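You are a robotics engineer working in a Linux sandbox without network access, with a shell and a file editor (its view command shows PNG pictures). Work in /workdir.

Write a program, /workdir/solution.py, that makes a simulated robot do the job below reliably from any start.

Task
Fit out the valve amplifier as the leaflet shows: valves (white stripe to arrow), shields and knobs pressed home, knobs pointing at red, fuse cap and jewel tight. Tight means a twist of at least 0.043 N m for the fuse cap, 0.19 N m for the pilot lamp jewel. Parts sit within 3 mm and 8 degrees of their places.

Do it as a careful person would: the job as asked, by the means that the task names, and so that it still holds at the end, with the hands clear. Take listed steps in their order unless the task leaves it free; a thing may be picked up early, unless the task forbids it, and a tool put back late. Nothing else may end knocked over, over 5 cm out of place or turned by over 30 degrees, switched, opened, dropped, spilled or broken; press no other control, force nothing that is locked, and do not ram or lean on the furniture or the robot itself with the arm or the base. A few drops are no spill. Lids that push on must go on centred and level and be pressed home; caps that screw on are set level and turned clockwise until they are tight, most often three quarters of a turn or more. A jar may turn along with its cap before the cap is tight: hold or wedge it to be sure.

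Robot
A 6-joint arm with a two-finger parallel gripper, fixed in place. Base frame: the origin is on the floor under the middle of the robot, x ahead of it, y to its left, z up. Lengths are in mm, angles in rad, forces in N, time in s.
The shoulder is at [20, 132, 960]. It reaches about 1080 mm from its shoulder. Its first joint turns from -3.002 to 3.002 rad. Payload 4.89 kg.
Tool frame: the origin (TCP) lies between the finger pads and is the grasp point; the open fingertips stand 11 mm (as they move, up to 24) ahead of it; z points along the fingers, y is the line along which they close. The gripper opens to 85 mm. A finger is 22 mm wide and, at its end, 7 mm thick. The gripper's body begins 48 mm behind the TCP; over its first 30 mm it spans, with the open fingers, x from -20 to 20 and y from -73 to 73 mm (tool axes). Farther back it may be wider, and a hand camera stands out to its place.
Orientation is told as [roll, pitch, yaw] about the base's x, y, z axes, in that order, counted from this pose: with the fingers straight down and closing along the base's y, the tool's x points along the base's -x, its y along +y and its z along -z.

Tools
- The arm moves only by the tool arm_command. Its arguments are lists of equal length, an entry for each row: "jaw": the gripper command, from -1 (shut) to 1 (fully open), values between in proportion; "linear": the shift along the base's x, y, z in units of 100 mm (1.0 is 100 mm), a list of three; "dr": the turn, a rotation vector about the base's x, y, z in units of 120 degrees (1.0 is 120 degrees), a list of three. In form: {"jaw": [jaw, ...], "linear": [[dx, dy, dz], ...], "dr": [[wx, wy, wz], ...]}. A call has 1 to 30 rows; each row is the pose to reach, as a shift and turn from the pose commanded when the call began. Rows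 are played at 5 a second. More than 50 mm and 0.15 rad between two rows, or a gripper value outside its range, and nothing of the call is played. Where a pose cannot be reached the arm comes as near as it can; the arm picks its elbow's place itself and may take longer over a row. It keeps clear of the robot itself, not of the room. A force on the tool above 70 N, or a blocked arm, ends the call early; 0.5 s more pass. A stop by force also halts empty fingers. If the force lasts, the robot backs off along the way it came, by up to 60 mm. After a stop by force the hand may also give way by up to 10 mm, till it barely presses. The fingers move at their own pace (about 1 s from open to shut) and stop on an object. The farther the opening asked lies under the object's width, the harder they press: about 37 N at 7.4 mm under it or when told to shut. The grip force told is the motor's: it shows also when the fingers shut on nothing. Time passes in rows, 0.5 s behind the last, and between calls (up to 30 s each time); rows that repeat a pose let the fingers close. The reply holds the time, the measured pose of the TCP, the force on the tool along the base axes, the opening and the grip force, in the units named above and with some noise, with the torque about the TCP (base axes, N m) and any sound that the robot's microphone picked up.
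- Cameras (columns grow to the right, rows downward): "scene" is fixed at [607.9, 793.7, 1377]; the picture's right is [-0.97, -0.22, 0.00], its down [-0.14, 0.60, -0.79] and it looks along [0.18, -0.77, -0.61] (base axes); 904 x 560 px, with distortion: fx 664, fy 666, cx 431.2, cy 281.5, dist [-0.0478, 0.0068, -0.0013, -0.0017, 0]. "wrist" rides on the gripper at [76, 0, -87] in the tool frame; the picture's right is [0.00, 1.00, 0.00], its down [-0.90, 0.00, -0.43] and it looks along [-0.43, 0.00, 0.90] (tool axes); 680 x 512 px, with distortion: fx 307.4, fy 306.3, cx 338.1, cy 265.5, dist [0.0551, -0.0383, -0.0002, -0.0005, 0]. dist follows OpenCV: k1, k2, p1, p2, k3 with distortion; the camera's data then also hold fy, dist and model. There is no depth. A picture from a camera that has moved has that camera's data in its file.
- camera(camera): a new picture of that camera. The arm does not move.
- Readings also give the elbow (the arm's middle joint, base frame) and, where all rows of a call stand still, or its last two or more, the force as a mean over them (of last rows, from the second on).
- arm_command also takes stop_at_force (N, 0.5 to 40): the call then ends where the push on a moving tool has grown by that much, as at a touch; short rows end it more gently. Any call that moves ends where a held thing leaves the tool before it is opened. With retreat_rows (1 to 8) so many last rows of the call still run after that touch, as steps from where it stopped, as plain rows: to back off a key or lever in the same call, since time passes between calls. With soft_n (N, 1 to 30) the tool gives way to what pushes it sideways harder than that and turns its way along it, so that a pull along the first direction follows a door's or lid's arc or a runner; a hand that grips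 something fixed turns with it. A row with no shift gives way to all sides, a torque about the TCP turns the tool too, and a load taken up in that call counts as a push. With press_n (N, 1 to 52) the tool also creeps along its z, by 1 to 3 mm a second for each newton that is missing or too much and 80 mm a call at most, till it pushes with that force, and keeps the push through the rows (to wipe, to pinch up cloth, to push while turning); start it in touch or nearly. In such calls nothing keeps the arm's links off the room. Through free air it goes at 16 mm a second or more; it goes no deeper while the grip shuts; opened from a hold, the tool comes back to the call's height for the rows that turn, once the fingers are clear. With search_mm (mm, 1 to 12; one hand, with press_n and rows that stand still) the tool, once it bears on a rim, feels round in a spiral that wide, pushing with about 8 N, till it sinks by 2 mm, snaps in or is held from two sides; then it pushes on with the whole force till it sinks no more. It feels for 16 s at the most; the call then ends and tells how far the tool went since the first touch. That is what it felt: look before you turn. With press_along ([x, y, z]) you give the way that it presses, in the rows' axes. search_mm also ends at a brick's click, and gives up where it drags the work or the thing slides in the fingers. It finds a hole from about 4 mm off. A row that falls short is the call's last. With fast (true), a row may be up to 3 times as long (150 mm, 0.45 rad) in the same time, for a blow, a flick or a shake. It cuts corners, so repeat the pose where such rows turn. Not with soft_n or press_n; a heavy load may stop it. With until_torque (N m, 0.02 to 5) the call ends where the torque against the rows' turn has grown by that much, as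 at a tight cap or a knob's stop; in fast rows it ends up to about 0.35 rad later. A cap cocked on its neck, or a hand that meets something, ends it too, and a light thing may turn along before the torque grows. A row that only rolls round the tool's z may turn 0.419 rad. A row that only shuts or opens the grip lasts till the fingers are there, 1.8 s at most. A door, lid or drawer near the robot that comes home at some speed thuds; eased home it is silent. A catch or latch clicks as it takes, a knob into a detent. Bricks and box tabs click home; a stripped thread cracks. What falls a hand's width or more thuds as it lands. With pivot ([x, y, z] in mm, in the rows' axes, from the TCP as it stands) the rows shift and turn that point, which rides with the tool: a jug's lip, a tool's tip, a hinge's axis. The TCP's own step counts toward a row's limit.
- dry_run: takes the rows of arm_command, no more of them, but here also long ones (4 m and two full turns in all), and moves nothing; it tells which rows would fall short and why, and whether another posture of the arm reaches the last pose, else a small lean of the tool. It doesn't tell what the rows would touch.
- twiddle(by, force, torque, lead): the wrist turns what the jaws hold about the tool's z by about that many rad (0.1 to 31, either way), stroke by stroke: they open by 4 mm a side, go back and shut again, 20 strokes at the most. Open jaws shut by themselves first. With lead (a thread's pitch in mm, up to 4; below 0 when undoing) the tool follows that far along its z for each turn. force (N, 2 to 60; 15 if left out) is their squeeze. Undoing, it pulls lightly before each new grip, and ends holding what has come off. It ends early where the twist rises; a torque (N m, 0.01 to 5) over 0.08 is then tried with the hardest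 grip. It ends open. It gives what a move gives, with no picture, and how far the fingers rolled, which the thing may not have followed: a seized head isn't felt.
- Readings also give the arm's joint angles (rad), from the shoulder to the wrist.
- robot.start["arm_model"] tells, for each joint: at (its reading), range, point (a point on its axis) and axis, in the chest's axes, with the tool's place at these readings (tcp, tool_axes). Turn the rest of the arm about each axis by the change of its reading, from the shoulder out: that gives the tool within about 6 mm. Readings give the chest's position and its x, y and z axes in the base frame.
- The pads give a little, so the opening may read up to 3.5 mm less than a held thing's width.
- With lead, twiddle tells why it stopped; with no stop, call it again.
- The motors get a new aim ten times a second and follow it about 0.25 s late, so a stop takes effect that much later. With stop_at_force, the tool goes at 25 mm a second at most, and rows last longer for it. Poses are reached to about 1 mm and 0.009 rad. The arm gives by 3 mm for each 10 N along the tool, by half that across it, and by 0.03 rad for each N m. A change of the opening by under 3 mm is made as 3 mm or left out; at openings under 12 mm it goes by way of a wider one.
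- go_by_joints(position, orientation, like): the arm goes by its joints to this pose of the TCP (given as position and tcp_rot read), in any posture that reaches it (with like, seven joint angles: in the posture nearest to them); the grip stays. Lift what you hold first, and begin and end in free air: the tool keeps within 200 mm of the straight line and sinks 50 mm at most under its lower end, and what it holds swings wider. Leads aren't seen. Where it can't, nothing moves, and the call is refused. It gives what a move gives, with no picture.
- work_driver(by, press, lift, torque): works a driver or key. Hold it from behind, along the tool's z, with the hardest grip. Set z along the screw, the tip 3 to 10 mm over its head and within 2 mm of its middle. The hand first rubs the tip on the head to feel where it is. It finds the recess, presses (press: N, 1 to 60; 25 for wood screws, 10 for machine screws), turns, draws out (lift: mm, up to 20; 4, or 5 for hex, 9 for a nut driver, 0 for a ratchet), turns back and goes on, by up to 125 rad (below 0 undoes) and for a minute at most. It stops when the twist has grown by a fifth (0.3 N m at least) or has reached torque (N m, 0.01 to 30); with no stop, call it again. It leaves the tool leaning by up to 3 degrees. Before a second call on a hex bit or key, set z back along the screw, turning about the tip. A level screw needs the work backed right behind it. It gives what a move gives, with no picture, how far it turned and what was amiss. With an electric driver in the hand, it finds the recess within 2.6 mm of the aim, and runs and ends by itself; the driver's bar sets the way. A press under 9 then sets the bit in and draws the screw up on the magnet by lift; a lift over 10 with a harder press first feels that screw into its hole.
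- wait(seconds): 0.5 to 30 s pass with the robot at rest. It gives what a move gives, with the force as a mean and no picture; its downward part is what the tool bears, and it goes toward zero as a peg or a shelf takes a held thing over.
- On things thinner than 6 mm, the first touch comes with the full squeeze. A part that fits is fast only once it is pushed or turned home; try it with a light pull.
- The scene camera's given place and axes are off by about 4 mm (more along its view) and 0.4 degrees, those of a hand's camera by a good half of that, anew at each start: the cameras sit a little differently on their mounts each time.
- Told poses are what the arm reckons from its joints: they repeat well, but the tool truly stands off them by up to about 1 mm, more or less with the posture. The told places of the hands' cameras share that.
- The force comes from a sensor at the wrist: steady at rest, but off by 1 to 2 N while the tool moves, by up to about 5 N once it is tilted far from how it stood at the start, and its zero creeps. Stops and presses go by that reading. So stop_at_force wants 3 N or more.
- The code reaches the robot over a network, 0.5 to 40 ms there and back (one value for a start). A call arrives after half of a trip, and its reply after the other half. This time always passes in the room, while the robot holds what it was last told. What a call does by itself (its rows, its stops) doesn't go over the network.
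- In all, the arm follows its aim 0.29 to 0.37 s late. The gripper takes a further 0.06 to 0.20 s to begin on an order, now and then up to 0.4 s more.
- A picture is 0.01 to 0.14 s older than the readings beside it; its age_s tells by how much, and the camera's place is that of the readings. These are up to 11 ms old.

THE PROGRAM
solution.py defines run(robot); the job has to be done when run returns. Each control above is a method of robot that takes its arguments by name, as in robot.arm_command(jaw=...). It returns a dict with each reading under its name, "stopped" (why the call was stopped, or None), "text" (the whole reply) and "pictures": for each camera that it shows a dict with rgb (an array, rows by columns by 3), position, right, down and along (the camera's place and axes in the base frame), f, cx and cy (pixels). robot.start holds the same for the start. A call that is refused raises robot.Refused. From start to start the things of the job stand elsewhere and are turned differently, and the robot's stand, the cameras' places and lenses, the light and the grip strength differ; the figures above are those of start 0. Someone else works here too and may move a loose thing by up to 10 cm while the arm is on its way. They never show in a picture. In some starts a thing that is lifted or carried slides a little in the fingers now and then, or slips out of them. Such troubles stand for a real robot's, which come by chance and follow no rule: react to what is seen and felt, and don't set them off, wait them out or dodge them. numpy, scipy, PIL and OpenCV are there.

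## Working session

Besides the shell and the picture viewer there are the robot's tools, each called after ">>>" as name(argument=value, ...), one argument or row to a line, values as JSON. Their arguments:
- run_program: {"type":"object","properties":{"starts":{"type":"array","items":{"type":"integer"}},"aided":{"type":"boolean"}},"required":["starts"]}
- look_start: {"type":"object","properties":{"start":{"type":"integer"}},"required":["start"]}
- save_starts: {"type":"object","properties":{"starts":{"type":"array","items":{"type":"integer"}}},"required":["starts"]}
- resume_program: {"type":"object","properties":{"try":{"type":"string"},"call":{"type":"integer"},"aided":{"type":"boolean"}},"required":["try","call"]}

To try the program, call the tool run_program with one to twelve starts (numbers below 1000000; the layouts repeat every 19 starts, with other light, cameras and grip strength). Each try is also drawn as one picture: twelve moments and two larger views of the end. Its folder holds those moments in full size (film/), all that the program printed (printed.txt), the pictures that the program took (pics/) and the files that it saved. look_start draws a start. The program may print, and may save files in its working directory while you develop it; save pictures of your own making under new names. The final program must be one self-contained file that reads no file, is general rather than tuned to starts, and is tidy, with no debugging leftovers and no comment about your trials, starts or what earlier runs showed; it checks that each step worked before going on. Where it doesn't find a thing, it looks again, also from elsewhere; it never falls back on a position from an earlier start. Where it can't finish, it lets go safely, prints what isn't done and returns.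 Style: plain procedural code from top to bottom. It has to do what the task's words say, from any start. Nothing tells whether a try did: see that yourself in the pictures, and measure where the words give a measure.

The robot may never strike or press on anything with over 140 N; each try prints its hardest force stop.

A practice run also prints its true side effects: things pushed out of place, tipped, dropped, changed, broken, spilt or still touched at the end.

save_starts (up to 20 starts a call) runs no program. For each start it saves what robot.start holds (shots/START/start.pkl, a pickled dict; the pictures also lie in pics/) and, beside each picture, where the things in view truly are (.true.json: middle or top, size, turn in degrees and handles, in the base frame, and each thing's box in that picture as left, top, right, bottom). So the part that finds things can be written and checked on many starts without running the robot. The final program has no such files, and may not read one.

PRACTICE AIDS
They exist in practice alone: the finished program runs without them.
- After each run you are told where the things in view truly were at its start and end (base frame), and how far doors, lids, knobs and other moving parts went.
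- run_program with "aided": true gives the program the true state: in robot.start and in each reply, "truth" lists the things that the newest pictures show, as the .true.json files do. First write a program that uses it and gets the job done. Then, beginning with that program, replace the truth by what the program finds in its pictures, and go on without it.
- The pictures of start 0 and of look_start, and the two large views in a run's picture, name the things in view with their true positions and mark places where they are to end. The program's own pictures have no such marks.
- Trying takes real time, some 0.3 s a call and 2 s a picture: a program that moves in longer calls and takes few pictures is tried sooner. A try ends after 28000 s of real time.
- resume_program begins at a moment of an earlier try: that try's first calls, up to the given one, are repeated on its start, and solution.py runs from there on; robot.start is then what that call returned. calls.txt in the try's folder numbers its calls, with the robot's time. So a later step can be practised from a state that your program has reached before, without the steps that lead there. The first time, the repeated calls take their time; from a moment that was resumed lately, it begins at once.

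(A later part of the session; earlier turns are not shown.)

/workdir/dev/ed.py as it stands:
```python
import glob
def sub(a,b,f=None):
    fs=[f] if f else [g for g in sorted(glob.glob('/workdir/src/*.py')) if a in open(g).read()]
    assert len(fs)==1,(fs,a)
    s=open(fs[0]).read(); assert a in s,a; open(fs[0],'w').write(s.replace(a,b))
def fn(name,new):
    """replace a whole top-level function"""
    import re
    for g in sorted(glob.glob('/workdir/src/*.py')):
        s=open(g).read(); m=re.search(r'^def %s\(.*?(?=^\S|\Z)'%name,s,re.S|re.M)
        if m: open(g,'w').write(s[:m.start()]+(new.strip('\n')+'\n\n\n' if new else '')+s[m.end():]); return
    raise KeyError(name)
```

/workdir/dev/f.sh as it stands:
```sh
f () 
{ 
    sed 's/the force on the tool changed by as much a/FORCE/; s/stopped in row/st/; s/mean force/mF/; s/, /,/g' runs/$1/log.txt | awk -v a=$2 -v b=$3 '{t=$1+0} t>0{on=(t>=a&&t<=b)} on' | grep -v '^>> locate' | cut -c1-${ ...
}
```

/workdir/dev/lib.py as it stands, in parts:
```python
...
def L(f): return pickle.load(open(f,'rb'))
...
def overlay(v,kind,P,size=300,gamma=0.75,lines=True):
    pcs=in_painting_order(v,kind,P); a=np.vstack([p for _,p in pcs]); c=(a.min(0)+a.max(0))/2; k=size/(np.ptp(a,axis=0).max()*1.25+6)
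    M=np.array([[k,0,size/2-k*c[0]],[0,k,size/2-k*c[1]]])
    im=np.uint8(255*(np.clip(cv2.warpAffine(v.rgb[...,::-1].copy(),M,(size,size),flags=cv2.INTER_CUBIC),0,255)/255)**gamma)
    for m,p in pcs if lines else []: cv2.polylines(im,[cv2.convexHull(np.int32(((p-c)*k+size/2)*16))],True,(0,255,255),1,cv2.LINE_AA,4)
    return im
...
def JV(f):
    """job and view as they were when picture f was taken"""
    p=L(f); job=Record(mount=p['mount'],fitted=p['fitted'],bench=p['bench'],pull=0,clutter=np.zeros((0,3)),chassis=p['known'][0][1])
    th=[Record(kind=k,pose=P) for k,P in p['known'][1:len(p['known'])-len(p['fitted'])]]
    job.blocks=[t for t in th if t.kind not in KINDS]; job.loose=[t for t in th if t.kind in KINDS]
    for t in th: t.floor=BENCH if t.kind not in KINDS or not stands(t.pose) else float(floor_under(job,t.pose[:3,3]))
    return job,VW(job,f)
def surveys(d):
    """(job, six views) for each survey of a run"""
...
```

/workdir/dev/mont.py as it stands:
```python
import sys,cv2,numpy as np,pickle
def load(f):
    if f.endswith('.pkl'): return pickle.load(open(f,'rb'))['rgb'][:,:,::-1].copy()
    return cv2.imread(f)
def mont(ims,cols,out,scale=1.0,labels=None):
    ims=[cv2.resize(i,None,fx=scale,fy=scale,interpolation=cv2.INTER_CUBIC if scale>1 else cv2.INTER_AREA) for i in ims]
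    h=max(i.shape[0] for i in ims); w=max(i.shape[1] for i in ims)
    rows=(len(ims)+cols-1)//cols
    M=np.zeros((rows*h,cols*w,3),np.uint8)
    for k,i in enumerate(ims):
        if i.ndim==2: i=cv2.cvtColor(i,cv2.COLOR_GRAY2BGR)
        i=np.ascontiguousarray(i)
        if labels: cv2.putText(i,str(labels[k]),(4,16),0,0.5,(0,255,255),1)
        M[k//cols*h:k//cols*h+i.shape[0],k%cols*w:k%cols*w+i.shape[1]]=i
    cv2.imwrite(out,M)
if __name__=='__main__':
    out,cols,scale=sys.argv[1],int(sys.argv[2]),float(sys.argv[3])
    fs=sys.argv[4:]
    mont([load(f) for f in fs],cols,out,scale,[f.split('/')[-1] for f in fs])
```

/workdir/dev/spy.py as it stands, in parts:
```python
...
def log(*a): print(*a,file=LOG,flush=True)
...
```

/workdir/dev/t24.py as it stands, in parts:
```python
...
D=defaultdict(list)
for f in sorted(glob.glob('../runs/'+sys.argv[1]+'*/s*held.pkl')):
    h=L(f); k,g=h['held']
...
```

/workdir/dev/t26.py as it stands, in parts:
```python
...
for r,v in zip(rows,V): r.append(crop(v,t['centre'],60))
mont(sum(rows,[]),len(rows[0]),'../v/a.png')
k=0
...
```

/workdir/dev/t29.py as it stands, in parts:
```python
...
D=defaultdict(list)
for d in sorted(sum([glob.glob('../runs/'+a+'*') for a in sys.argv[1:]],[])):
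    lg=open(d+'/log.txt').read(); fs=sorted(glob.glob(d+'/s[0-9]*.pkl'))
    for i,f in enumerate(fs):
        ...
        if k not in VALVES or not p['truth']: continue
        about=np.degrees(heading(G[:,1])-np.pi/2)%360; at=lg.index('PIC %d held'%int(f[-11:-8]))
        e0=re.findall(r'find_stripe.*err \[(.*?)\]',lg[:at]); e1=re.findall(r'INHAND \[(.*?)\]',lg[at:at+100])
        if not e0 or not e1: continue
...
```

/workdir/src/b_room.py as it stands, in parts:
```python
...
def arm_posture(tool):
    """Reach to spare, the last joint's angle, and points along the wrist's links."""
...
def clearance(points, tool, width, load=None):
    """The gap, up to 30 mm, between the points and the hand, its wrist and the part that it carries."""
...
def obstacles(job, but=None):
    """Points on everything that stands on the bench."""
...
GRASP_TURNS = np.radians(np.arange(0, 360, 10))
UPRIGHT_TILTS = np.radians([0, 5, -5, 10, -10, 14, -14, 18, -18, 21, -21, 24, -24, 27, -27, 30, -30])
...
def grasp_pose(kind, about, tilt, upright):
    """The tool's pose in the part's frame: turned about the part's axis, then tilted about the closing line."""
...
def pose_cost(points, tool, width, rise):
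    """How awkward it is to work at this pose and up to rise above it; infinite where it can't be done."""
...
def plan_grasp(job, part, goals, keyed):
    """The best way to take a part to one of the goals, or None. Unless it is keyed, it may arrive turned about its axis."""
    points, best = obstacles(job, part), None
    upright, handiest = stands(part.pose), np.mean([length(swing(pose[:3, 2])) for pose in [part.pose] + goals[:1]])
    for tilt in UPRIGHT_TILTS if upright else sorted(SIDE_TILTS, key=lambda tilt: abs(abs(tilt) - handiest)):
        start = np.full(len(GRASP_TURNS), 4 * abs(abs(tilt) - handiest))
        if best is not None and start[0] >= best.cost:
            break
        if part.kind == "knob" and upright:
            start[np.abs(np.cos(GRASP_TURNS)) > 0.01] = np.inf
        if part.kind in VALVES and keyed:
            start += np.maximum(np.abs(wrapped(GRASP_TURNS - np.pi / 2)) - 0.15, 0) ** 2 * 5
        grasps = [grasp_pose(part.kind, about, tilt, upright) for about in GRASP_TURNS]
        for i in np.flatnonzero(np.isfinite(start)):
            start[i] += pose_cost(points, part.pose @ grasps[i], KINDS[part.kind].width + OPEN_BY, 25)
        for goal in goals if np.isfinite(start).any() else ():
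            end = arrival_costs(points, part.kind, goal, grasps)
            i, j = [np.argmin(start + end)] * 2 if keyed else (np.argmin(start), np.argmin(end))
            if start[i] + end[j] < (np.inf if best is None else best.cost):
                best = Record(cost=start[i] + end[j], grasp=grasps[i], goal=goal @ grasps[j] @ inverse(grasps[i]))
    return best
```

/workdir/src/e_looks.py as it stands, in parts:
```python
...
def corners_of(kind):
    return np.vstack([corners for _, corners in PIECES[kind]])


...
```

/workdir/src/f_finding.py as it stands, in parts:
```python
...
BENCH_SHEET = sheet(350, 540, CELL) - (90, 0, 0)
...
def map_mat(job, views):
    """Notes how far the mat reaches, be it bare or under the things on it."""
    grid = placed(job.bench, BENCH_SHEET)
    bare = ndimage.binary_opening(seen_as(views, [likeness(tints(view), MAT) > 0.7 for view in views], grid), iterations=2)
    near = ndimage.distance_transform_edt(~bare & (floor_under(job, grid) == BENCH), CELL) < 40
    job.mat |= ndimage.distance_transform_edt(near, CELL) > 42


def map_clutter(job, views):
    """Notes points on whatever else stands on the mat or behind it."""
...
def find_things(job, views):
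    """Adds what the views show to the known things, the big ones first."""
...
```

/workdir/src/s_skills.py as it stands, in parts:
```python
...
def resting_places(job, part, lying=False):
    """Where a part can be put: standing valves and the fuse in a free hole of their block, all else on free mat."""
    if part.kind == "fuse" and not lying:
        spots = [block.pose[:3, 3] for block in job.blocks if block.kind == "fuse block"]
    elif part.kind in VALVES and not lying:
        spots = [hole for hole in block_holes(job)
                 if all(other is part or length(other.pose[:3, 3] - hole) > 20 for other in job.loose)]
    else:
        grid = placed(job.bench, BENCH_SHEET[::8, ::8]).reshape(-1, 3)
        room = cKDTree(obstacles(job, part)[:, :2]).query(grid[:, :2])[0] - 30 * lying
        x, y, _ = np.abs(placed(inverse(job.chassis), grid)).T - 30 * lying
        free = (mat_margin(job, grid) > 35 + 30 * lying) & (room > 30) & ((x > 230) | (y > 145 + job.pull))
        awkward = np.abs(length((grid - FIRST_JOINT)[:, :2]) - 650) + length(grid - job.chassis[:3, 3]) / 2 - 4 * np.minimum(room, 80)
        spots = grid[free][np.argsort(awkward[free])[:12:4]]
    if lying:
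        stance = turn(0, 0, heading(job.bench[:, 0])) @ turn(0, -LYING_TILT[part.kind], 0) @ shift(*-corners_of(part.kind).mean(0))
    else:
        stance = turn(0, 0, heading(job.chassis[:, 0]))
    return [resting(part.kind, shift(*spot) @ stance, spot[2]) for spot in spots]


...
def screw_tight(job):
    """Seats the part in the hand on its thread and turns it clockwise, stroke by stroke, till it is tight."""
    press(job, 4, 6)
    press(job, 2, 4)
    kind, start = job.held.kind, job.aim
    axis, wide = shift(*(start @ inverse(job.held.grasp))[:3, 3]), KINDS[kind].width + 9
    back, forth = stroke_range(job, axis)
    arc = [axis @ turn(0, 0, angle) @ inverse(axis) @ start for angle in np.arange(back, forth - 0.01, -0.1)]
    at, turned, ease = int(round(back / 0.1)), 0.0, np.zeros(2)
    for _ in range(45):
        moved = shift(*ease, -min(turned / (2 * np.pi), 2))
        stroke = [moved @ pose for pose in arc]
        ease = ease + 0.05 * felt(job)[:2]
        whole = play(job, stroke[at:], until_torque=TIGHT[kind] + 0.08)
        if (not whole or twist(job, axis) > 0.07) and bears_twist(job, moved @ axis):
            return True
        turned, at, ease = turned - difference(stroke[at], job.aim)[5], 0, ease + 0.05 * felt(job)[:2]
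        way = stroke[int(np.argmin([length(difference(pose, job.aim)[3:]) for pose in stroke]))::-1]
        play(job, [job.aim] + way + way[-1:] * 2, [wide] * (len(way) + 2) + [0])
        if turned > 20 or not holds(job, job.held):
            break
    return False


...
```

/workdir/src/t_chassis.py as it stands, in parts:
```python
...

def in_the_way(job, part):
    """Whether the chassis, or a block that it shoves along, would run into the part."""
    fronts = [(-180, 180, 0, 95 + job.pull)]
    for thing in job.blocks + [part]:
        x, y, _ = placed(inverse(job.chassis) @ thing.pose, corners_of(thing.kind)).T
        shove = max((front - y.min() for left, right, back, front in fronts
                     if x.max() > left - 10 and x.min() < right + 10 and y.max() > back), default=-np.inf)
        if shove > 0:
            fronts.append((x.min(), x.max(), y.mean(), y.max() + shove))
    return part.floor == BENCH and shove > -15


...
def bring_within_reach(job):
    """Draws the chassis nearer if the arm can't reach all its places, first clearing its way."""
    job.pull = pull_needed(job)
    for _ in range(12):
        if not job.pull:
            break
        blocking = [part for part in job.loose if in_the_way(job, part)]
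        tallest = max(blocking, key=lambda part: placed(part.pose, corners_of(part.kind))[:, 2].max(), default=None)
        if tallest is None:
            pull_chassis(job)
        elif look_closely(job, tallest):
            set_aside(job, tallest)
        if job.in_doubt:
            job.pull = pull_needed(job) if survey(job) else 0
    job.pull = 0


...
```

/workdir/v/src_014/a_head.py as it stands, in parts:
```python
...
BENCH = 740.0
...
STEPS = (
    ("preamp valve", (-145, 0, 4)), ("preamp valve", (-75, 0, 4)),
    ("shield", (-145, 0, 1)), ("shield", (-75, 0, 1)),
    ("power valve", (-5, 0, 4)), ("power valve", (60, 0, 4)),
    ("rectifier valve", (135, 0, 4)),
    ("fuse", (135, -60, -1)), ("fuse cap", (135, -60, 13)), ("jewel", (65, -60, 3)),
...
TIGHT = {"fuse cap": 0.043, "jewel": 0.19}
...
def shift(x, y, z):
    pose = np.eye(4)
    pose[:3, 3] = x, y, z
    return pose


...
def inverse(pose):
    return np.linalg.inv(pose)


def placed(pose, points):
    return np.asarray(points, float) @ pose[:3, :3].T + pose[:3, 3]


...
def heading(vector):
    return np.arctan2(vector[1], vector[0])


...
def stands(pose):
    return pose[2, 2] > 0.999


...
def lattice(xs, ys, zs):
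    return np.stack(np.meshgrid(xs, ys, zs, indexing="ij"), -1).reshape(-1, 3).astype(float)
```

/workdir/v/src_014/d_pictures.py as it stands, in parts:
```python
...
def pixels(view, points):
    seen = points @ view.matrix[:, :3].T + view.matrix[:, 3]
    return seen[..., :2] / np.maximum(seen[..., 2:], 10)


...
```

```bash
cd /workdir && . dev/f.sh; f 021_start41 500 900 150 | grep "until\|bears" | cut -c1-125 | tail -8;  f 020_start55 270 290 170; f 020_start33 515 594 160 | grep -v "PIC\|look_at"
```

```text
564.5 screw_tight<run 17 {'until_torque': 0.123} [613.3,-415.7,837.3] e [-0.1,0.5,0.2] 0.003 F [0.2,2.7,-0.3] Tz 0.01 op 18.8
574.6 screw_tight<run 17 {'until_torque': 0.123} [613.1,-415.2,837.1] e [-0.2,0.7,0.3] 0.005 F [-0.2,2.9,0.6] Tz 0.02 op 18.8
584.5 screw_tight<run 17 {'until_torque': 0.123} [613.1,-415.2,836.9] e [-0.1,0.4,0.4] 0.006 F [-1.3,0.4,0.1] Tz 0.03 op 18.8
594.4 screw_tight<run 17 {'until_torque': 0.123} [613.2,-415.1,835.8] e [0.1,0.4,-0.5] 0.008 F [-0.1,2.6,0.3] Tz 0.02 op 18.8
604.5 screw_tight<run 17 {'until_torque': 0.123} [613.2,-415.6,835.9] e [0.2,-0.3,-0.1] 0.002 F [2.0,-1.7,0.2] Tz 0.02 op 18.
612.9 screw_tight<run 17 {'until_torque': 0.123} [612.7,-414.9,836.1] e [-0.3,0.5,0.3] 1.021 F [-1.1,-0.6,0.7] Tz -0.08 op 18
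614.0 move<bears_twist 2  [612.7,-414.9,836.1] e [-0.0,-0.0,0.0] 0.012 F [-1.1,-0.5,0.3] Tz 0.16 op 18.8 
615.0 move<bears_twist 2  [612.7,-414.9,836.1] e [0.0,0.0,0.0] 0.002 F [-1.3,-0.6,0.4] Tz 0.14 op 18.8 
272.8 travel<look_at 33  [736.8,539.8,865.6] e [-0.9,0.3,0.2] 0.01 F [-0.8,0.2,-0.2] Tz 0.02 op 75.1 
PIC 30 at
>> look_closely 1.5s (True,'power valve [657.1 473.9 756.1] t91 err [ 0.5  0.7 -0.5 -0.  -0.1]')
281.0 travel<take 17  [694.2,481.1,828.7] e [0.4,-0.2,0.2] 0.007 F [-0.2,0.7,0.6] Tz -0.02 op 43.2 
PIC 31 close
>> still_there 0.1s (True,)
282.1 move<take 2  [694.2,481.2,823.5] e [0.4,-0.1,-0.0] 0.007 F [-0.2,1.5,0.6] Tz -0.04 op 43.2 
284.9 take<set_aside 7 {'stop_at_force': 8} [694.4,481.2,771.9] e [0.6,-0.1,-0.1] 0.007 F [-0.1,0.7,1.1] Tz 0.0 op 43.2 
286.3 set_fingers<take 1  [694.3,481.2,771.9] e [0.5,-0.1,-0.1] 0.008 F [0.1,0.7,1.0] Tz -0.01 op 28.8 
288.0 move<take 4  [694.5,481.4,795.7] e [0.7,0.1,1.7] 0.007 F [0.5,1.2,1.6] Tz -0.04 op 0.0 st 4: the held thing left the tool; the commanded pose is now the measured on
NOTE 288.0 move<take st 4: the held thing left the tool; the commanded pose is now the measured one
289.5 set_fingers<let_go 1  [694.5,481.4,795.6] e [0.0,0.0,-0.1] 0.0 F [0.2,1.2,0.4] Tz -0.04 op 38.9 
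515.6 travel<take 9  [678.8,320.2,882.7] e [-0.3,-0.3,0.5] 0.004 F [-0.3,0.6,-0.1] Tz -0.02 op 51.6 
>> still_there 0.1s (True,)
516.8 move<take 2  [679.0,320.4,877.6] e [-0.1,-0.1,0.4] 0.004 F [-0.2,-0.5,0.5] Tz -0.01 op 51.6 
520.0 take<fit 8 {'stop_at_force': 8} [678.9,320.1,818.0] e [-0.2,-0.4,0.8] 0.004 F [-0.5,-0.4,-0.1] Tz -0.01 op 51.6 
521.3 set_fingers<take 1  [678.9,320.0,818.3] e [-0.2,-0.5,1.1] 0.004 F [-0.6,0.0,0.5] Tz 0.0 op 37.9 
522.8 move<take 4  [678.5,320.2,839.8] e [-0.4,0.2,-0.5] 0.0 F [-0.1,-0.2,-1.4] Tz -0.02 op 37.9 
534.0 travel<carry 45  [857.7,424.2,895.6] e [0.0,-0.3,0.4] 0.004 F [0.1,-0.2,-0.8] Tz 0.03 op 37.9 
INHAND [ 1.1  0.9  0.4 -0.3  4.8]
NOTE inhand rectifier valve [ 1.1  0.9  0.4 -0.3  4.8] 534.0
535.3 move<feel_into 2  [857.7,424.2,893.5] e [-0.0,-0.3,0.3] 0.004 F [0.1,-0.5,-1.4] Tz 0.05 op 37.9 
537.6 feel_into<fit 12 {'stop_at_force': 5} [858.0,424.2,870.4] e [0.3,-0.3,15.2] 0.005 F [-0.4,0.3,-0.3] Tz 0.01 op 37.9 st 9: FORCEs was asked; the commanded 
539.9 press<feel_into 8 {'press_n': 7} [857.9,424.3,870.3] e [-0.0,0.0,-0.1] 0.002 F [-2.0,-0.2,7.5] Tz 0.01 op 37.9 
541.6 press<feel_into 5 {'press_n': 7} [857.9,424.4,870.3] e [0.4,0.1,0.0] 0.0 F [-1.8,-0.3,7.5] Tz 0.0 op 37.9 
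548.0 press<feel_into 6 {'press_n': 10,'search_mm': 4} [854.0,427.3,862.9] e [-3.9,2.9,-7.4] 0.034 F [0.7,0.3,0.8] Tz 0.01 op 37.9 the tool went since the first
549.5 press<feel_into 4 {'press_n': 1} [854.0,427.3,862.9] e [-0.1,-0.1,0.0] 0.003 F [0.9,0.2,1.6] Tz 0.01 op 37.9 
553.0 press<press_home 14 {'press_n': 27} [854.4,428.2,860.9] e [0.3,0.8,-2.0] 0.01 F [-2.8,-1.1,25.9] Tz 0.04 op 37.7 
554.9 press<press_home 6 {'press_n': 1} [854.5,427.9,860.9] e [0.6,-0.1,0.0] 0.006 F [4.2,1.6,0.3] Tz 0.08 op 37.7 
558.4 press<press_home 14 {'press_n': 35} [855.2,429.3,859.8] e [-0.0,1.1,-1.1] 0.011 F [-2.1,0.4,34.4] Tz 0.06 op 37.7 
560.3 press<press_home 6 {'press_n': 1} [855.4,429.0,860.0] e [0.6,-0.4,0.2] 0.01 F [5.6,3.5,1.5] Tz 0.1 op 37.7 
561.4 move<press_home 2  [855.2,429.0,860.1] e [-0.2,0.0,-1.4] 0.0 F [6.0,3.8,-2.0] Tz 0.09 op 37.7 
564.9 press<press_home 14 {'press_n': 27} [855.5,429.4,860.1] e [-1.0,-0.3,-1.4] 0.007 F [-1.8,1.4,26.0] Tz 0.03 op 37.7 
566.8 press<press_home 6 {'press_n': 1} [855.7,429.3,860.3] e [0.5,-0.4,0.2] 0.006 F [3.7,1.7,0.5] Tz 0.08 op 37.7 
576.3 travel<carry 39  [667.2,261.8,855.5] e [-0.4,-0.6,-0.7] 0.008 F [-0.2,-0.1,-1.0] Tz 0.03 op 37.7 
577.4 move<feel_into 2  [667.4,262.4,854.3] e [-0.2,-0.0,0.8] 0.005 F [0.2,-0.6,-0.4] Tz 0.0 op 37.7 
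579.8 feel_into<put_down 12 {'stop_at_force': 5} [667.9,262.3,828.6] e [0.3,-0.1,12.4] 0.005 F [-0.9,-0.6,0.1] Tz 0.03 op 37.7 st 9: FORCEs was asked; the comma
582.1 press<feel_into 8 {'press_n': 7} [668.0,262.5,828.5] e [0.2,0.3,-0.1] 0.003 F [-0.9,-2.0,6.6] Tz 0.02 op 37.7 
583.8 press<feel_into 5 {'press_n': 7} [668.0,262.1,828.5] e [0.1,-0.1,0.0] 0.004 F [-0.7,-0.9,5.8] Tz 0.02 op 37.7 
589.3 press<feel_into 6 {'press_n': 10,'search_mm': 6} [667.9,260.4,817.1] e [-0.1,-1.7,-11.4] 0.023 F [-0.7,-0.5,-0.1] Tz 0.02 op 37.7 the tool went since the 
590.8 press<feel_into 4 {'press_n': 1} [668.0,260.4,817.0] e [0.2,0.1,-0.1] 0.0 F [-1.0,-0.7,2.0] Tz 0.02 op 37.7 
592.1 set_fingers<let_go 1  [668.2,260.4,816.3] e [0.2,0.0,-0.7] 0.0 F [-0.7,-0.8,-0.6] Tz -0.01 op 47.3 
593.8 let_go<put_down 5  [667.6,261.5,879.5] e [-0.2,0.0,-0.5] 0.0 F [-0.2,-0.4,-0.9] Tz -0.01 op 47.3 
NOTE FAILED rectifier valve 593.8
>> fit 0.7s (None,'cost 1.1 tilt 10')
```

```bash
cd /workdir/dev && export OMP_NUM_THREADS=1 && cat > t30.py <<'E'
from lib import *
import re
ims=[];lab=[]
for d in sorted(sum([glob.glob('../runs/'+a+'*') for a in sys.argv[1:]],[])):
    lg=open(d+'/log.txt').read()
    for f in sorted(glob.glob(d+'/s*held.pkl')):
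        p=L(f); k,G=p['held']
        if k!='rectifier valve': continue
        at=lg.index('PIC %d held'%int(f[-11:-8])); e=re.findall(r'INHAND \[(.*?)\]',lg[at:at+100])[0].split()
        about=np.degrees(heading(G[:,1])-np.pi/2)%360; tilt=np.degrees(np.arcsin(G[2,0]))
        print(d[-11:],'%.0f %.0f'%(about,tilt),e[3:],p['opening'],end=' | ')
        if float(e[4])>3 or len(ims)<2:
            job,v=JV(f); ims.append(overlay(v,k,v.tool@inverse(G),330)); lab.append(e[4])
mont(ims,6,'../v/a.png',labels=lab)
E
python t30.py 014 017 020
```

```text
014_start23 120 0 ['4.2', '-0.2'] 38.4 | 014_start26 120 5 ['0.6', '-0.3'] 38.4 | 014_start27 120 0 ['0.9', '-0.2'] 38.4 | 014_start30 130 5 ['1.', '1.8'] 38.4 | 014_start30 130 5 ['-1.', '-0.1'] 38.4 | 014_start30 130 5 ['-1.1', '-0.2'] 38.4 | 014_start32 120 0 ['3.4', '-0.1'] 38.3 | 014_start34 120 0 ['1.5', '-0.2'] 38.4 | 014_start47 70 5 ['0.5', '0.9'] 38.8 | 017_start24 120 0 ['-0.5', '-0.3'] 38.3 | 017_start36 70 5 ['-4.4', '0.8'] 38.4 | 020_start33 79 10 ['-0.3', '4.8'] 37.9 | 020_start33 79 10 ['1.', '-0.1'] 37.9 | 020_start41 124 0 ['2.4', '-0.3'] 38.0 | 020_start43 124 0 ['-0.7', '-0.3'] 38.2 | 020_start45 124 0 ['-0.', '0.8'] 38.1 | 020_start45 124 5 ['0.1', '1.9'] 37.6 | 020_start48 79 10 ['0.2', '-0.2'] 38.0 | 020_start49 101 30 ['-0.5', '4.8'] 38.1 | 020_start50 79 10 ['-1.2', '-0.1'] 37.9 | 020_start52 79 10 ['-0.2', '-0.3'] 38.0 | 020_start54 101 -10 ['2.', '-0.2'] 38.4 | 020_start55 79 10 ['0.4', '3.7'] 37.9 | 020_start56 124 0 ['1.2', '-0.3'] 38.0 | 
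```

View /workdir/v/a.png

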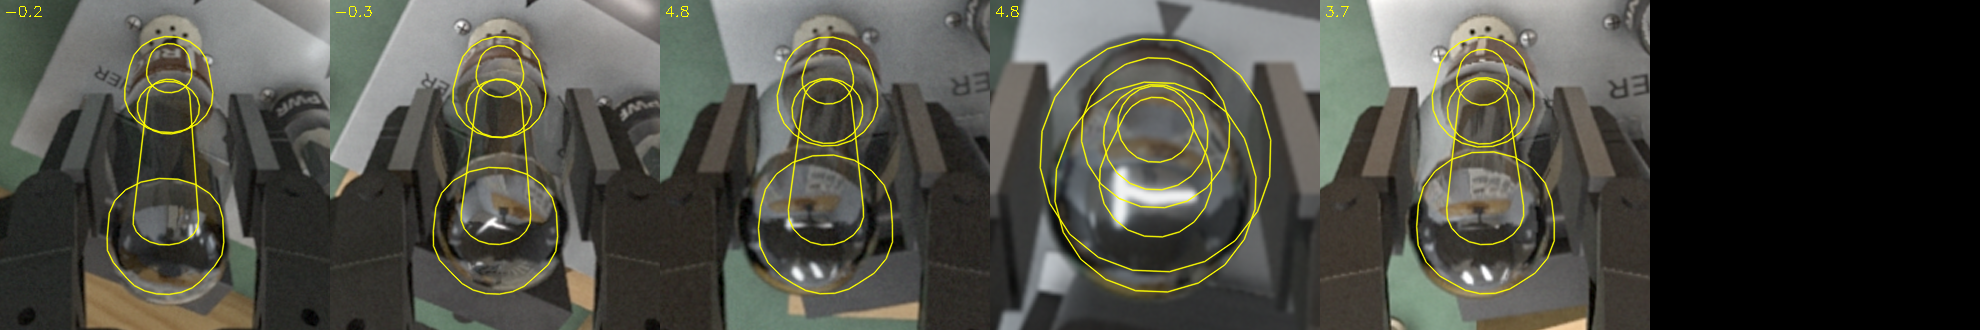

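```bash
cd /workdir/dev && export OMP_NUM_THREADS=1 && cat > plan.py <<'E'
from lib import *
def draw(job,extra=(),k=1.0):
    im=np.zeros((int(700*k),int(1080*k),3),np.uint8)
    def px(P): q=(placed(inverse(job.bench),P)-BENCH_SHEET[0,0])[...,:2]*k; return np.int32(np.c_[1080*k-q[...,1],700*k-q[...,0]])
    for x,y in px(placed(job.bench,BENCH_SHEET[job.mat])): cv2.circle(im,(x,y),2,(40,70,40),-1)
    O=obstacles(job)
    for (x,y),z in zip(px(O),O[:,2]): cv2.circle(im,(x,y),1,(200,200,200),-1)
    for (x,y),z in zip(px(job.clutter),job.clutter[:,2]): cv2.circle(im,(x,y),1,(255,100,0) if z<760 else (0,200,255) if z<790 else (0,0,255),-1)
    for P in extra: cv2.circle(im,tuple(px(P[None,:3,3])[0]),5,(255,0,255),-1)
    return im
def J(d,n):
    job,V=list(surveys('../runs/'+d))[n]; map_mat(job,V[:6]); find_things(job,V[:6]); map_clutter(job,V[:6]); return job
E
cat > t31.py <<'E'
from plan import *
job=J('020_start45',2); p=job.loose[0]; print(p.kind,p.pose[:3,3]); pts=obstacles(job,p); goal=job.chassis@shift(*STEPS[12][1])
for a in (90,270):
    G=[grasp_pose('knob',np.radians(a),t,True) for t in sorted(UPRIGHT_TILTS)]
    print(a,np.array([clearance(pts,p.pose@g,28.4) for g in G]).round(),np.array([arm_posture(p.pose@g).roll for g in G[::4]]),'\n',np.array([pose_cost(pts,p.pose@g,28.4,25) for g in G]).round(),'\n',np.array([pose_cost(pts,goal@g,23.4,18) for g in G]).round())
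R=resting_places(job,p); print(len(R)); a=draw(job,R,.8)
job=J('020_start49',0); job.pull=117; b=draw(job,resting_places(job,job.loose[-2]),.8)
cv2.imwrite('../v/a.png',np.hstack([a,b]))
E
python t31.py; cd ..; . dev/f.sh; f 020_start45 1110 1160 150 | head -8
```

```text
knob [770.25 466.   740.  ]
90 [4. 4. 2. 1. 1. 0. 0. 0. 0. 0. 0. 0. 0. 0. 0. 0. 0.] [2.91 2.88 2.84 2.82 2.83] 
 [inf inf inf inf inf inf inf inf inf inf inf inf inf inf inf inf inf] 
 [inf inf inf inf inf inf inf inf inf inf inf inf inf inf inf inf inf]
270 [0. 0. 0. 0. 0. 0. 0. 0. 0. 0. 0. 0. 1. 1. 2. 4. 5.] [-0.31 -0.32 -0.3  -0.26 -0.23] 
 [inf inf inf inf inf inf inf inf inf inf inf inf inf inf inf inf inf] 
 [inf inf inf  4.  2.  1.  1.  1. inf inf inf inf inf inf inf inf inf]
3
1112.2 feel_into<fit 10 {'stop_at_force': 5} [947.7,187.4,830.0] e [0.3,0.5,2.6] 0.004 F [0.3,0.4,4.3] Tz 0.04 op 14.3 
1115.6 press<press_home 14 {'press_n': 22} [948.1,187.6,828.6] e [0.7,0.7,1.2] 0.007 F [-3.9,-0.3,21.4] Tz -0.01 op 14.3 heard: snap
1117.5 press<press_home 6 {'press_n': 1} [948.1,187.6,828.6] e [0.8,0.1,0.0] 0.003 F [3.9,0.9,0.4] Tz -0.05 op 14.3 
1118.5 set_fingers<let_go 1  [947.0,187.4,828.2] e [-1.1,-0.2,-0.4] 0.0 F [1.3,0.2,-0.2] Tz 0.02 op 24.0 
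1119.6 let_go<fit 2  [946.8,187.3,848.3] e [-0.2,-0.2,0.6] 0.0 F [1.0,0.7,-0.6] Tz 0.03 op 24.0 
>> fit 0.5s (True,'cost 0.9 tilt 5')
>> carry_out 1.1s True
===== knob (-10,-60,4)
```

View /workdir/v/a.png

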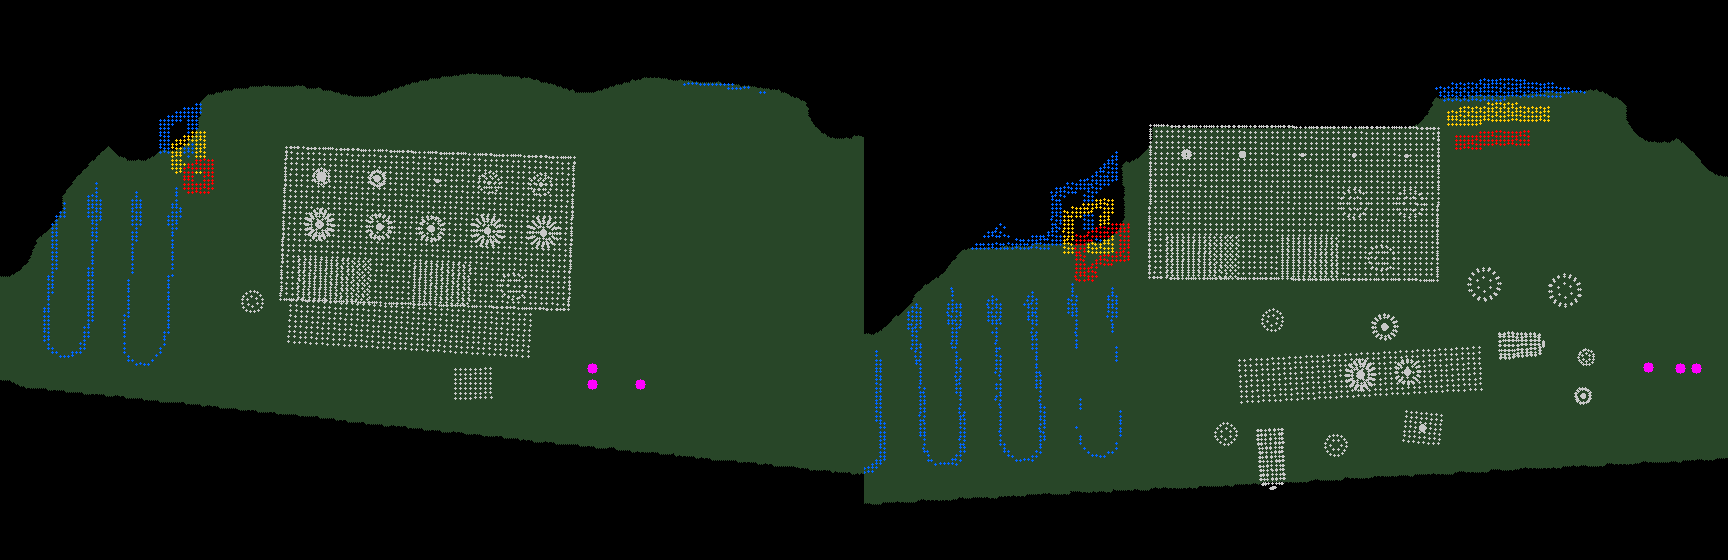

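```bash
cd /workdir/dev && export OMP_NUM_THREADS=1 && cat > e5.py <<'E'
from ed import *
fn('in_the_way','''
def in_the_way(job, points, margin):
    """Which points lie within the margin of where the chassis, or a block that it shoves along, has yet to go."""
    lanes = [(-180, 180, 0, 95 + job.pull)]
    for block in job.blocks:
        x, y, _ = placed(inverse(job.chassis) @ block.pose, corners_of(block.kind)).T
        shove = max((front - y.min() for left, right, back, front in lanes
                     if x.max() > left - 10 and x.min() < right + 10 and y.max() > back), default=0)
        if shove > 0:
            lanes.append((x.min(), x.max(), y.mean(), y.max() + shove))
    x, y, _ = placed(inverse(job.chassis), points).T
    return np.any([(x > left - margin) & (x < right + margin) & (y > back) & (y < front + margin)
                   for left, right, back, front in lanes], axis=0)


def must_go_first(job, part):
    """Whether the pull would run into a part on the mat, or leave no room to take it."""
    corners, after = placed(part.pose, corners_of(part.kind)), Record(**vars(job))
    after.chassis = job.chassis @ shift(0, job.pull + 8, 0)
    if part.floor != BENCH or not in_the_way(job, corners, 60).any():
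        return False
    return in_the_way(job, corners, 15).any() or not plan_grasp(after, part, resting_places(job, part, not stands(part.pose)), False)
''')
sub('''if in_the_way(job, part)]''','''if must_go_first(job, part)]''')
sub('''((x > 230) | (y > 145 + job.pull))
''','''((x > 230) | (y > 145))
        free &= ~in_the_way(job, grid, 50 + 30 * lying)
''')
sub('''            start[np.abs(np.cos(GRASP_TURNS)) > 0.01] = np.inf
''','''            askew = np.abs(np.cos(GRASP_TURNS))
            start += np.where(askew > (0.01 if keyed else 0.7), np.inf, 15 * askew)
''')
sub('until_torque=TIGHT[kind] + 0.08','until_torque=TIGHT[kind] / 2 + 0.17')
E
python e5.py; cat > t32.py <<'E'
from lib import *
def change(job,old,new):
    plane=placed(job.chassis,lattice((-180,180),(-95,95),0))
    H=new.matrix@job.chassis[:,[0,1,3]]@inverse(old.matrix@job.chassis[:,[0,1,3]])
    a,b=(np.log(cv2.GaussianBlur(im,(0,0),1.0)+10) for im in (cv2.warpPerspective(old.rgb,H,old.hidden.shape[::-1],borderMode=cv2.BORDER_REPLICATE),new.rgb))
    d=b-a; d-=np.median(d[~new.hidden],axis=0)
    return d
ims=[]
for d,i,j in (('020_start38',1,2),('014_start33',1,2)):
    S=list(surveys('../runs/'+d))
    for k in (6,7):
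        job,new=S[j][0],S[j][1][k]; D=change(job,S[i][1][k],new); p=pixels(new,placed(job.chassis,(60,0,0))); x,y=np.int32(np.clip(p-(220,150),0,(240,212)))
        ims+=[np.uint8(np.vstack([im[y:y+300,x:x+440,::-1] for im in (new.rgb,np.clip(128+200*D,0,255))]))]
mont(ims,4,'../v/a.png')
E
python t32.py
```

```text
(no output)
```

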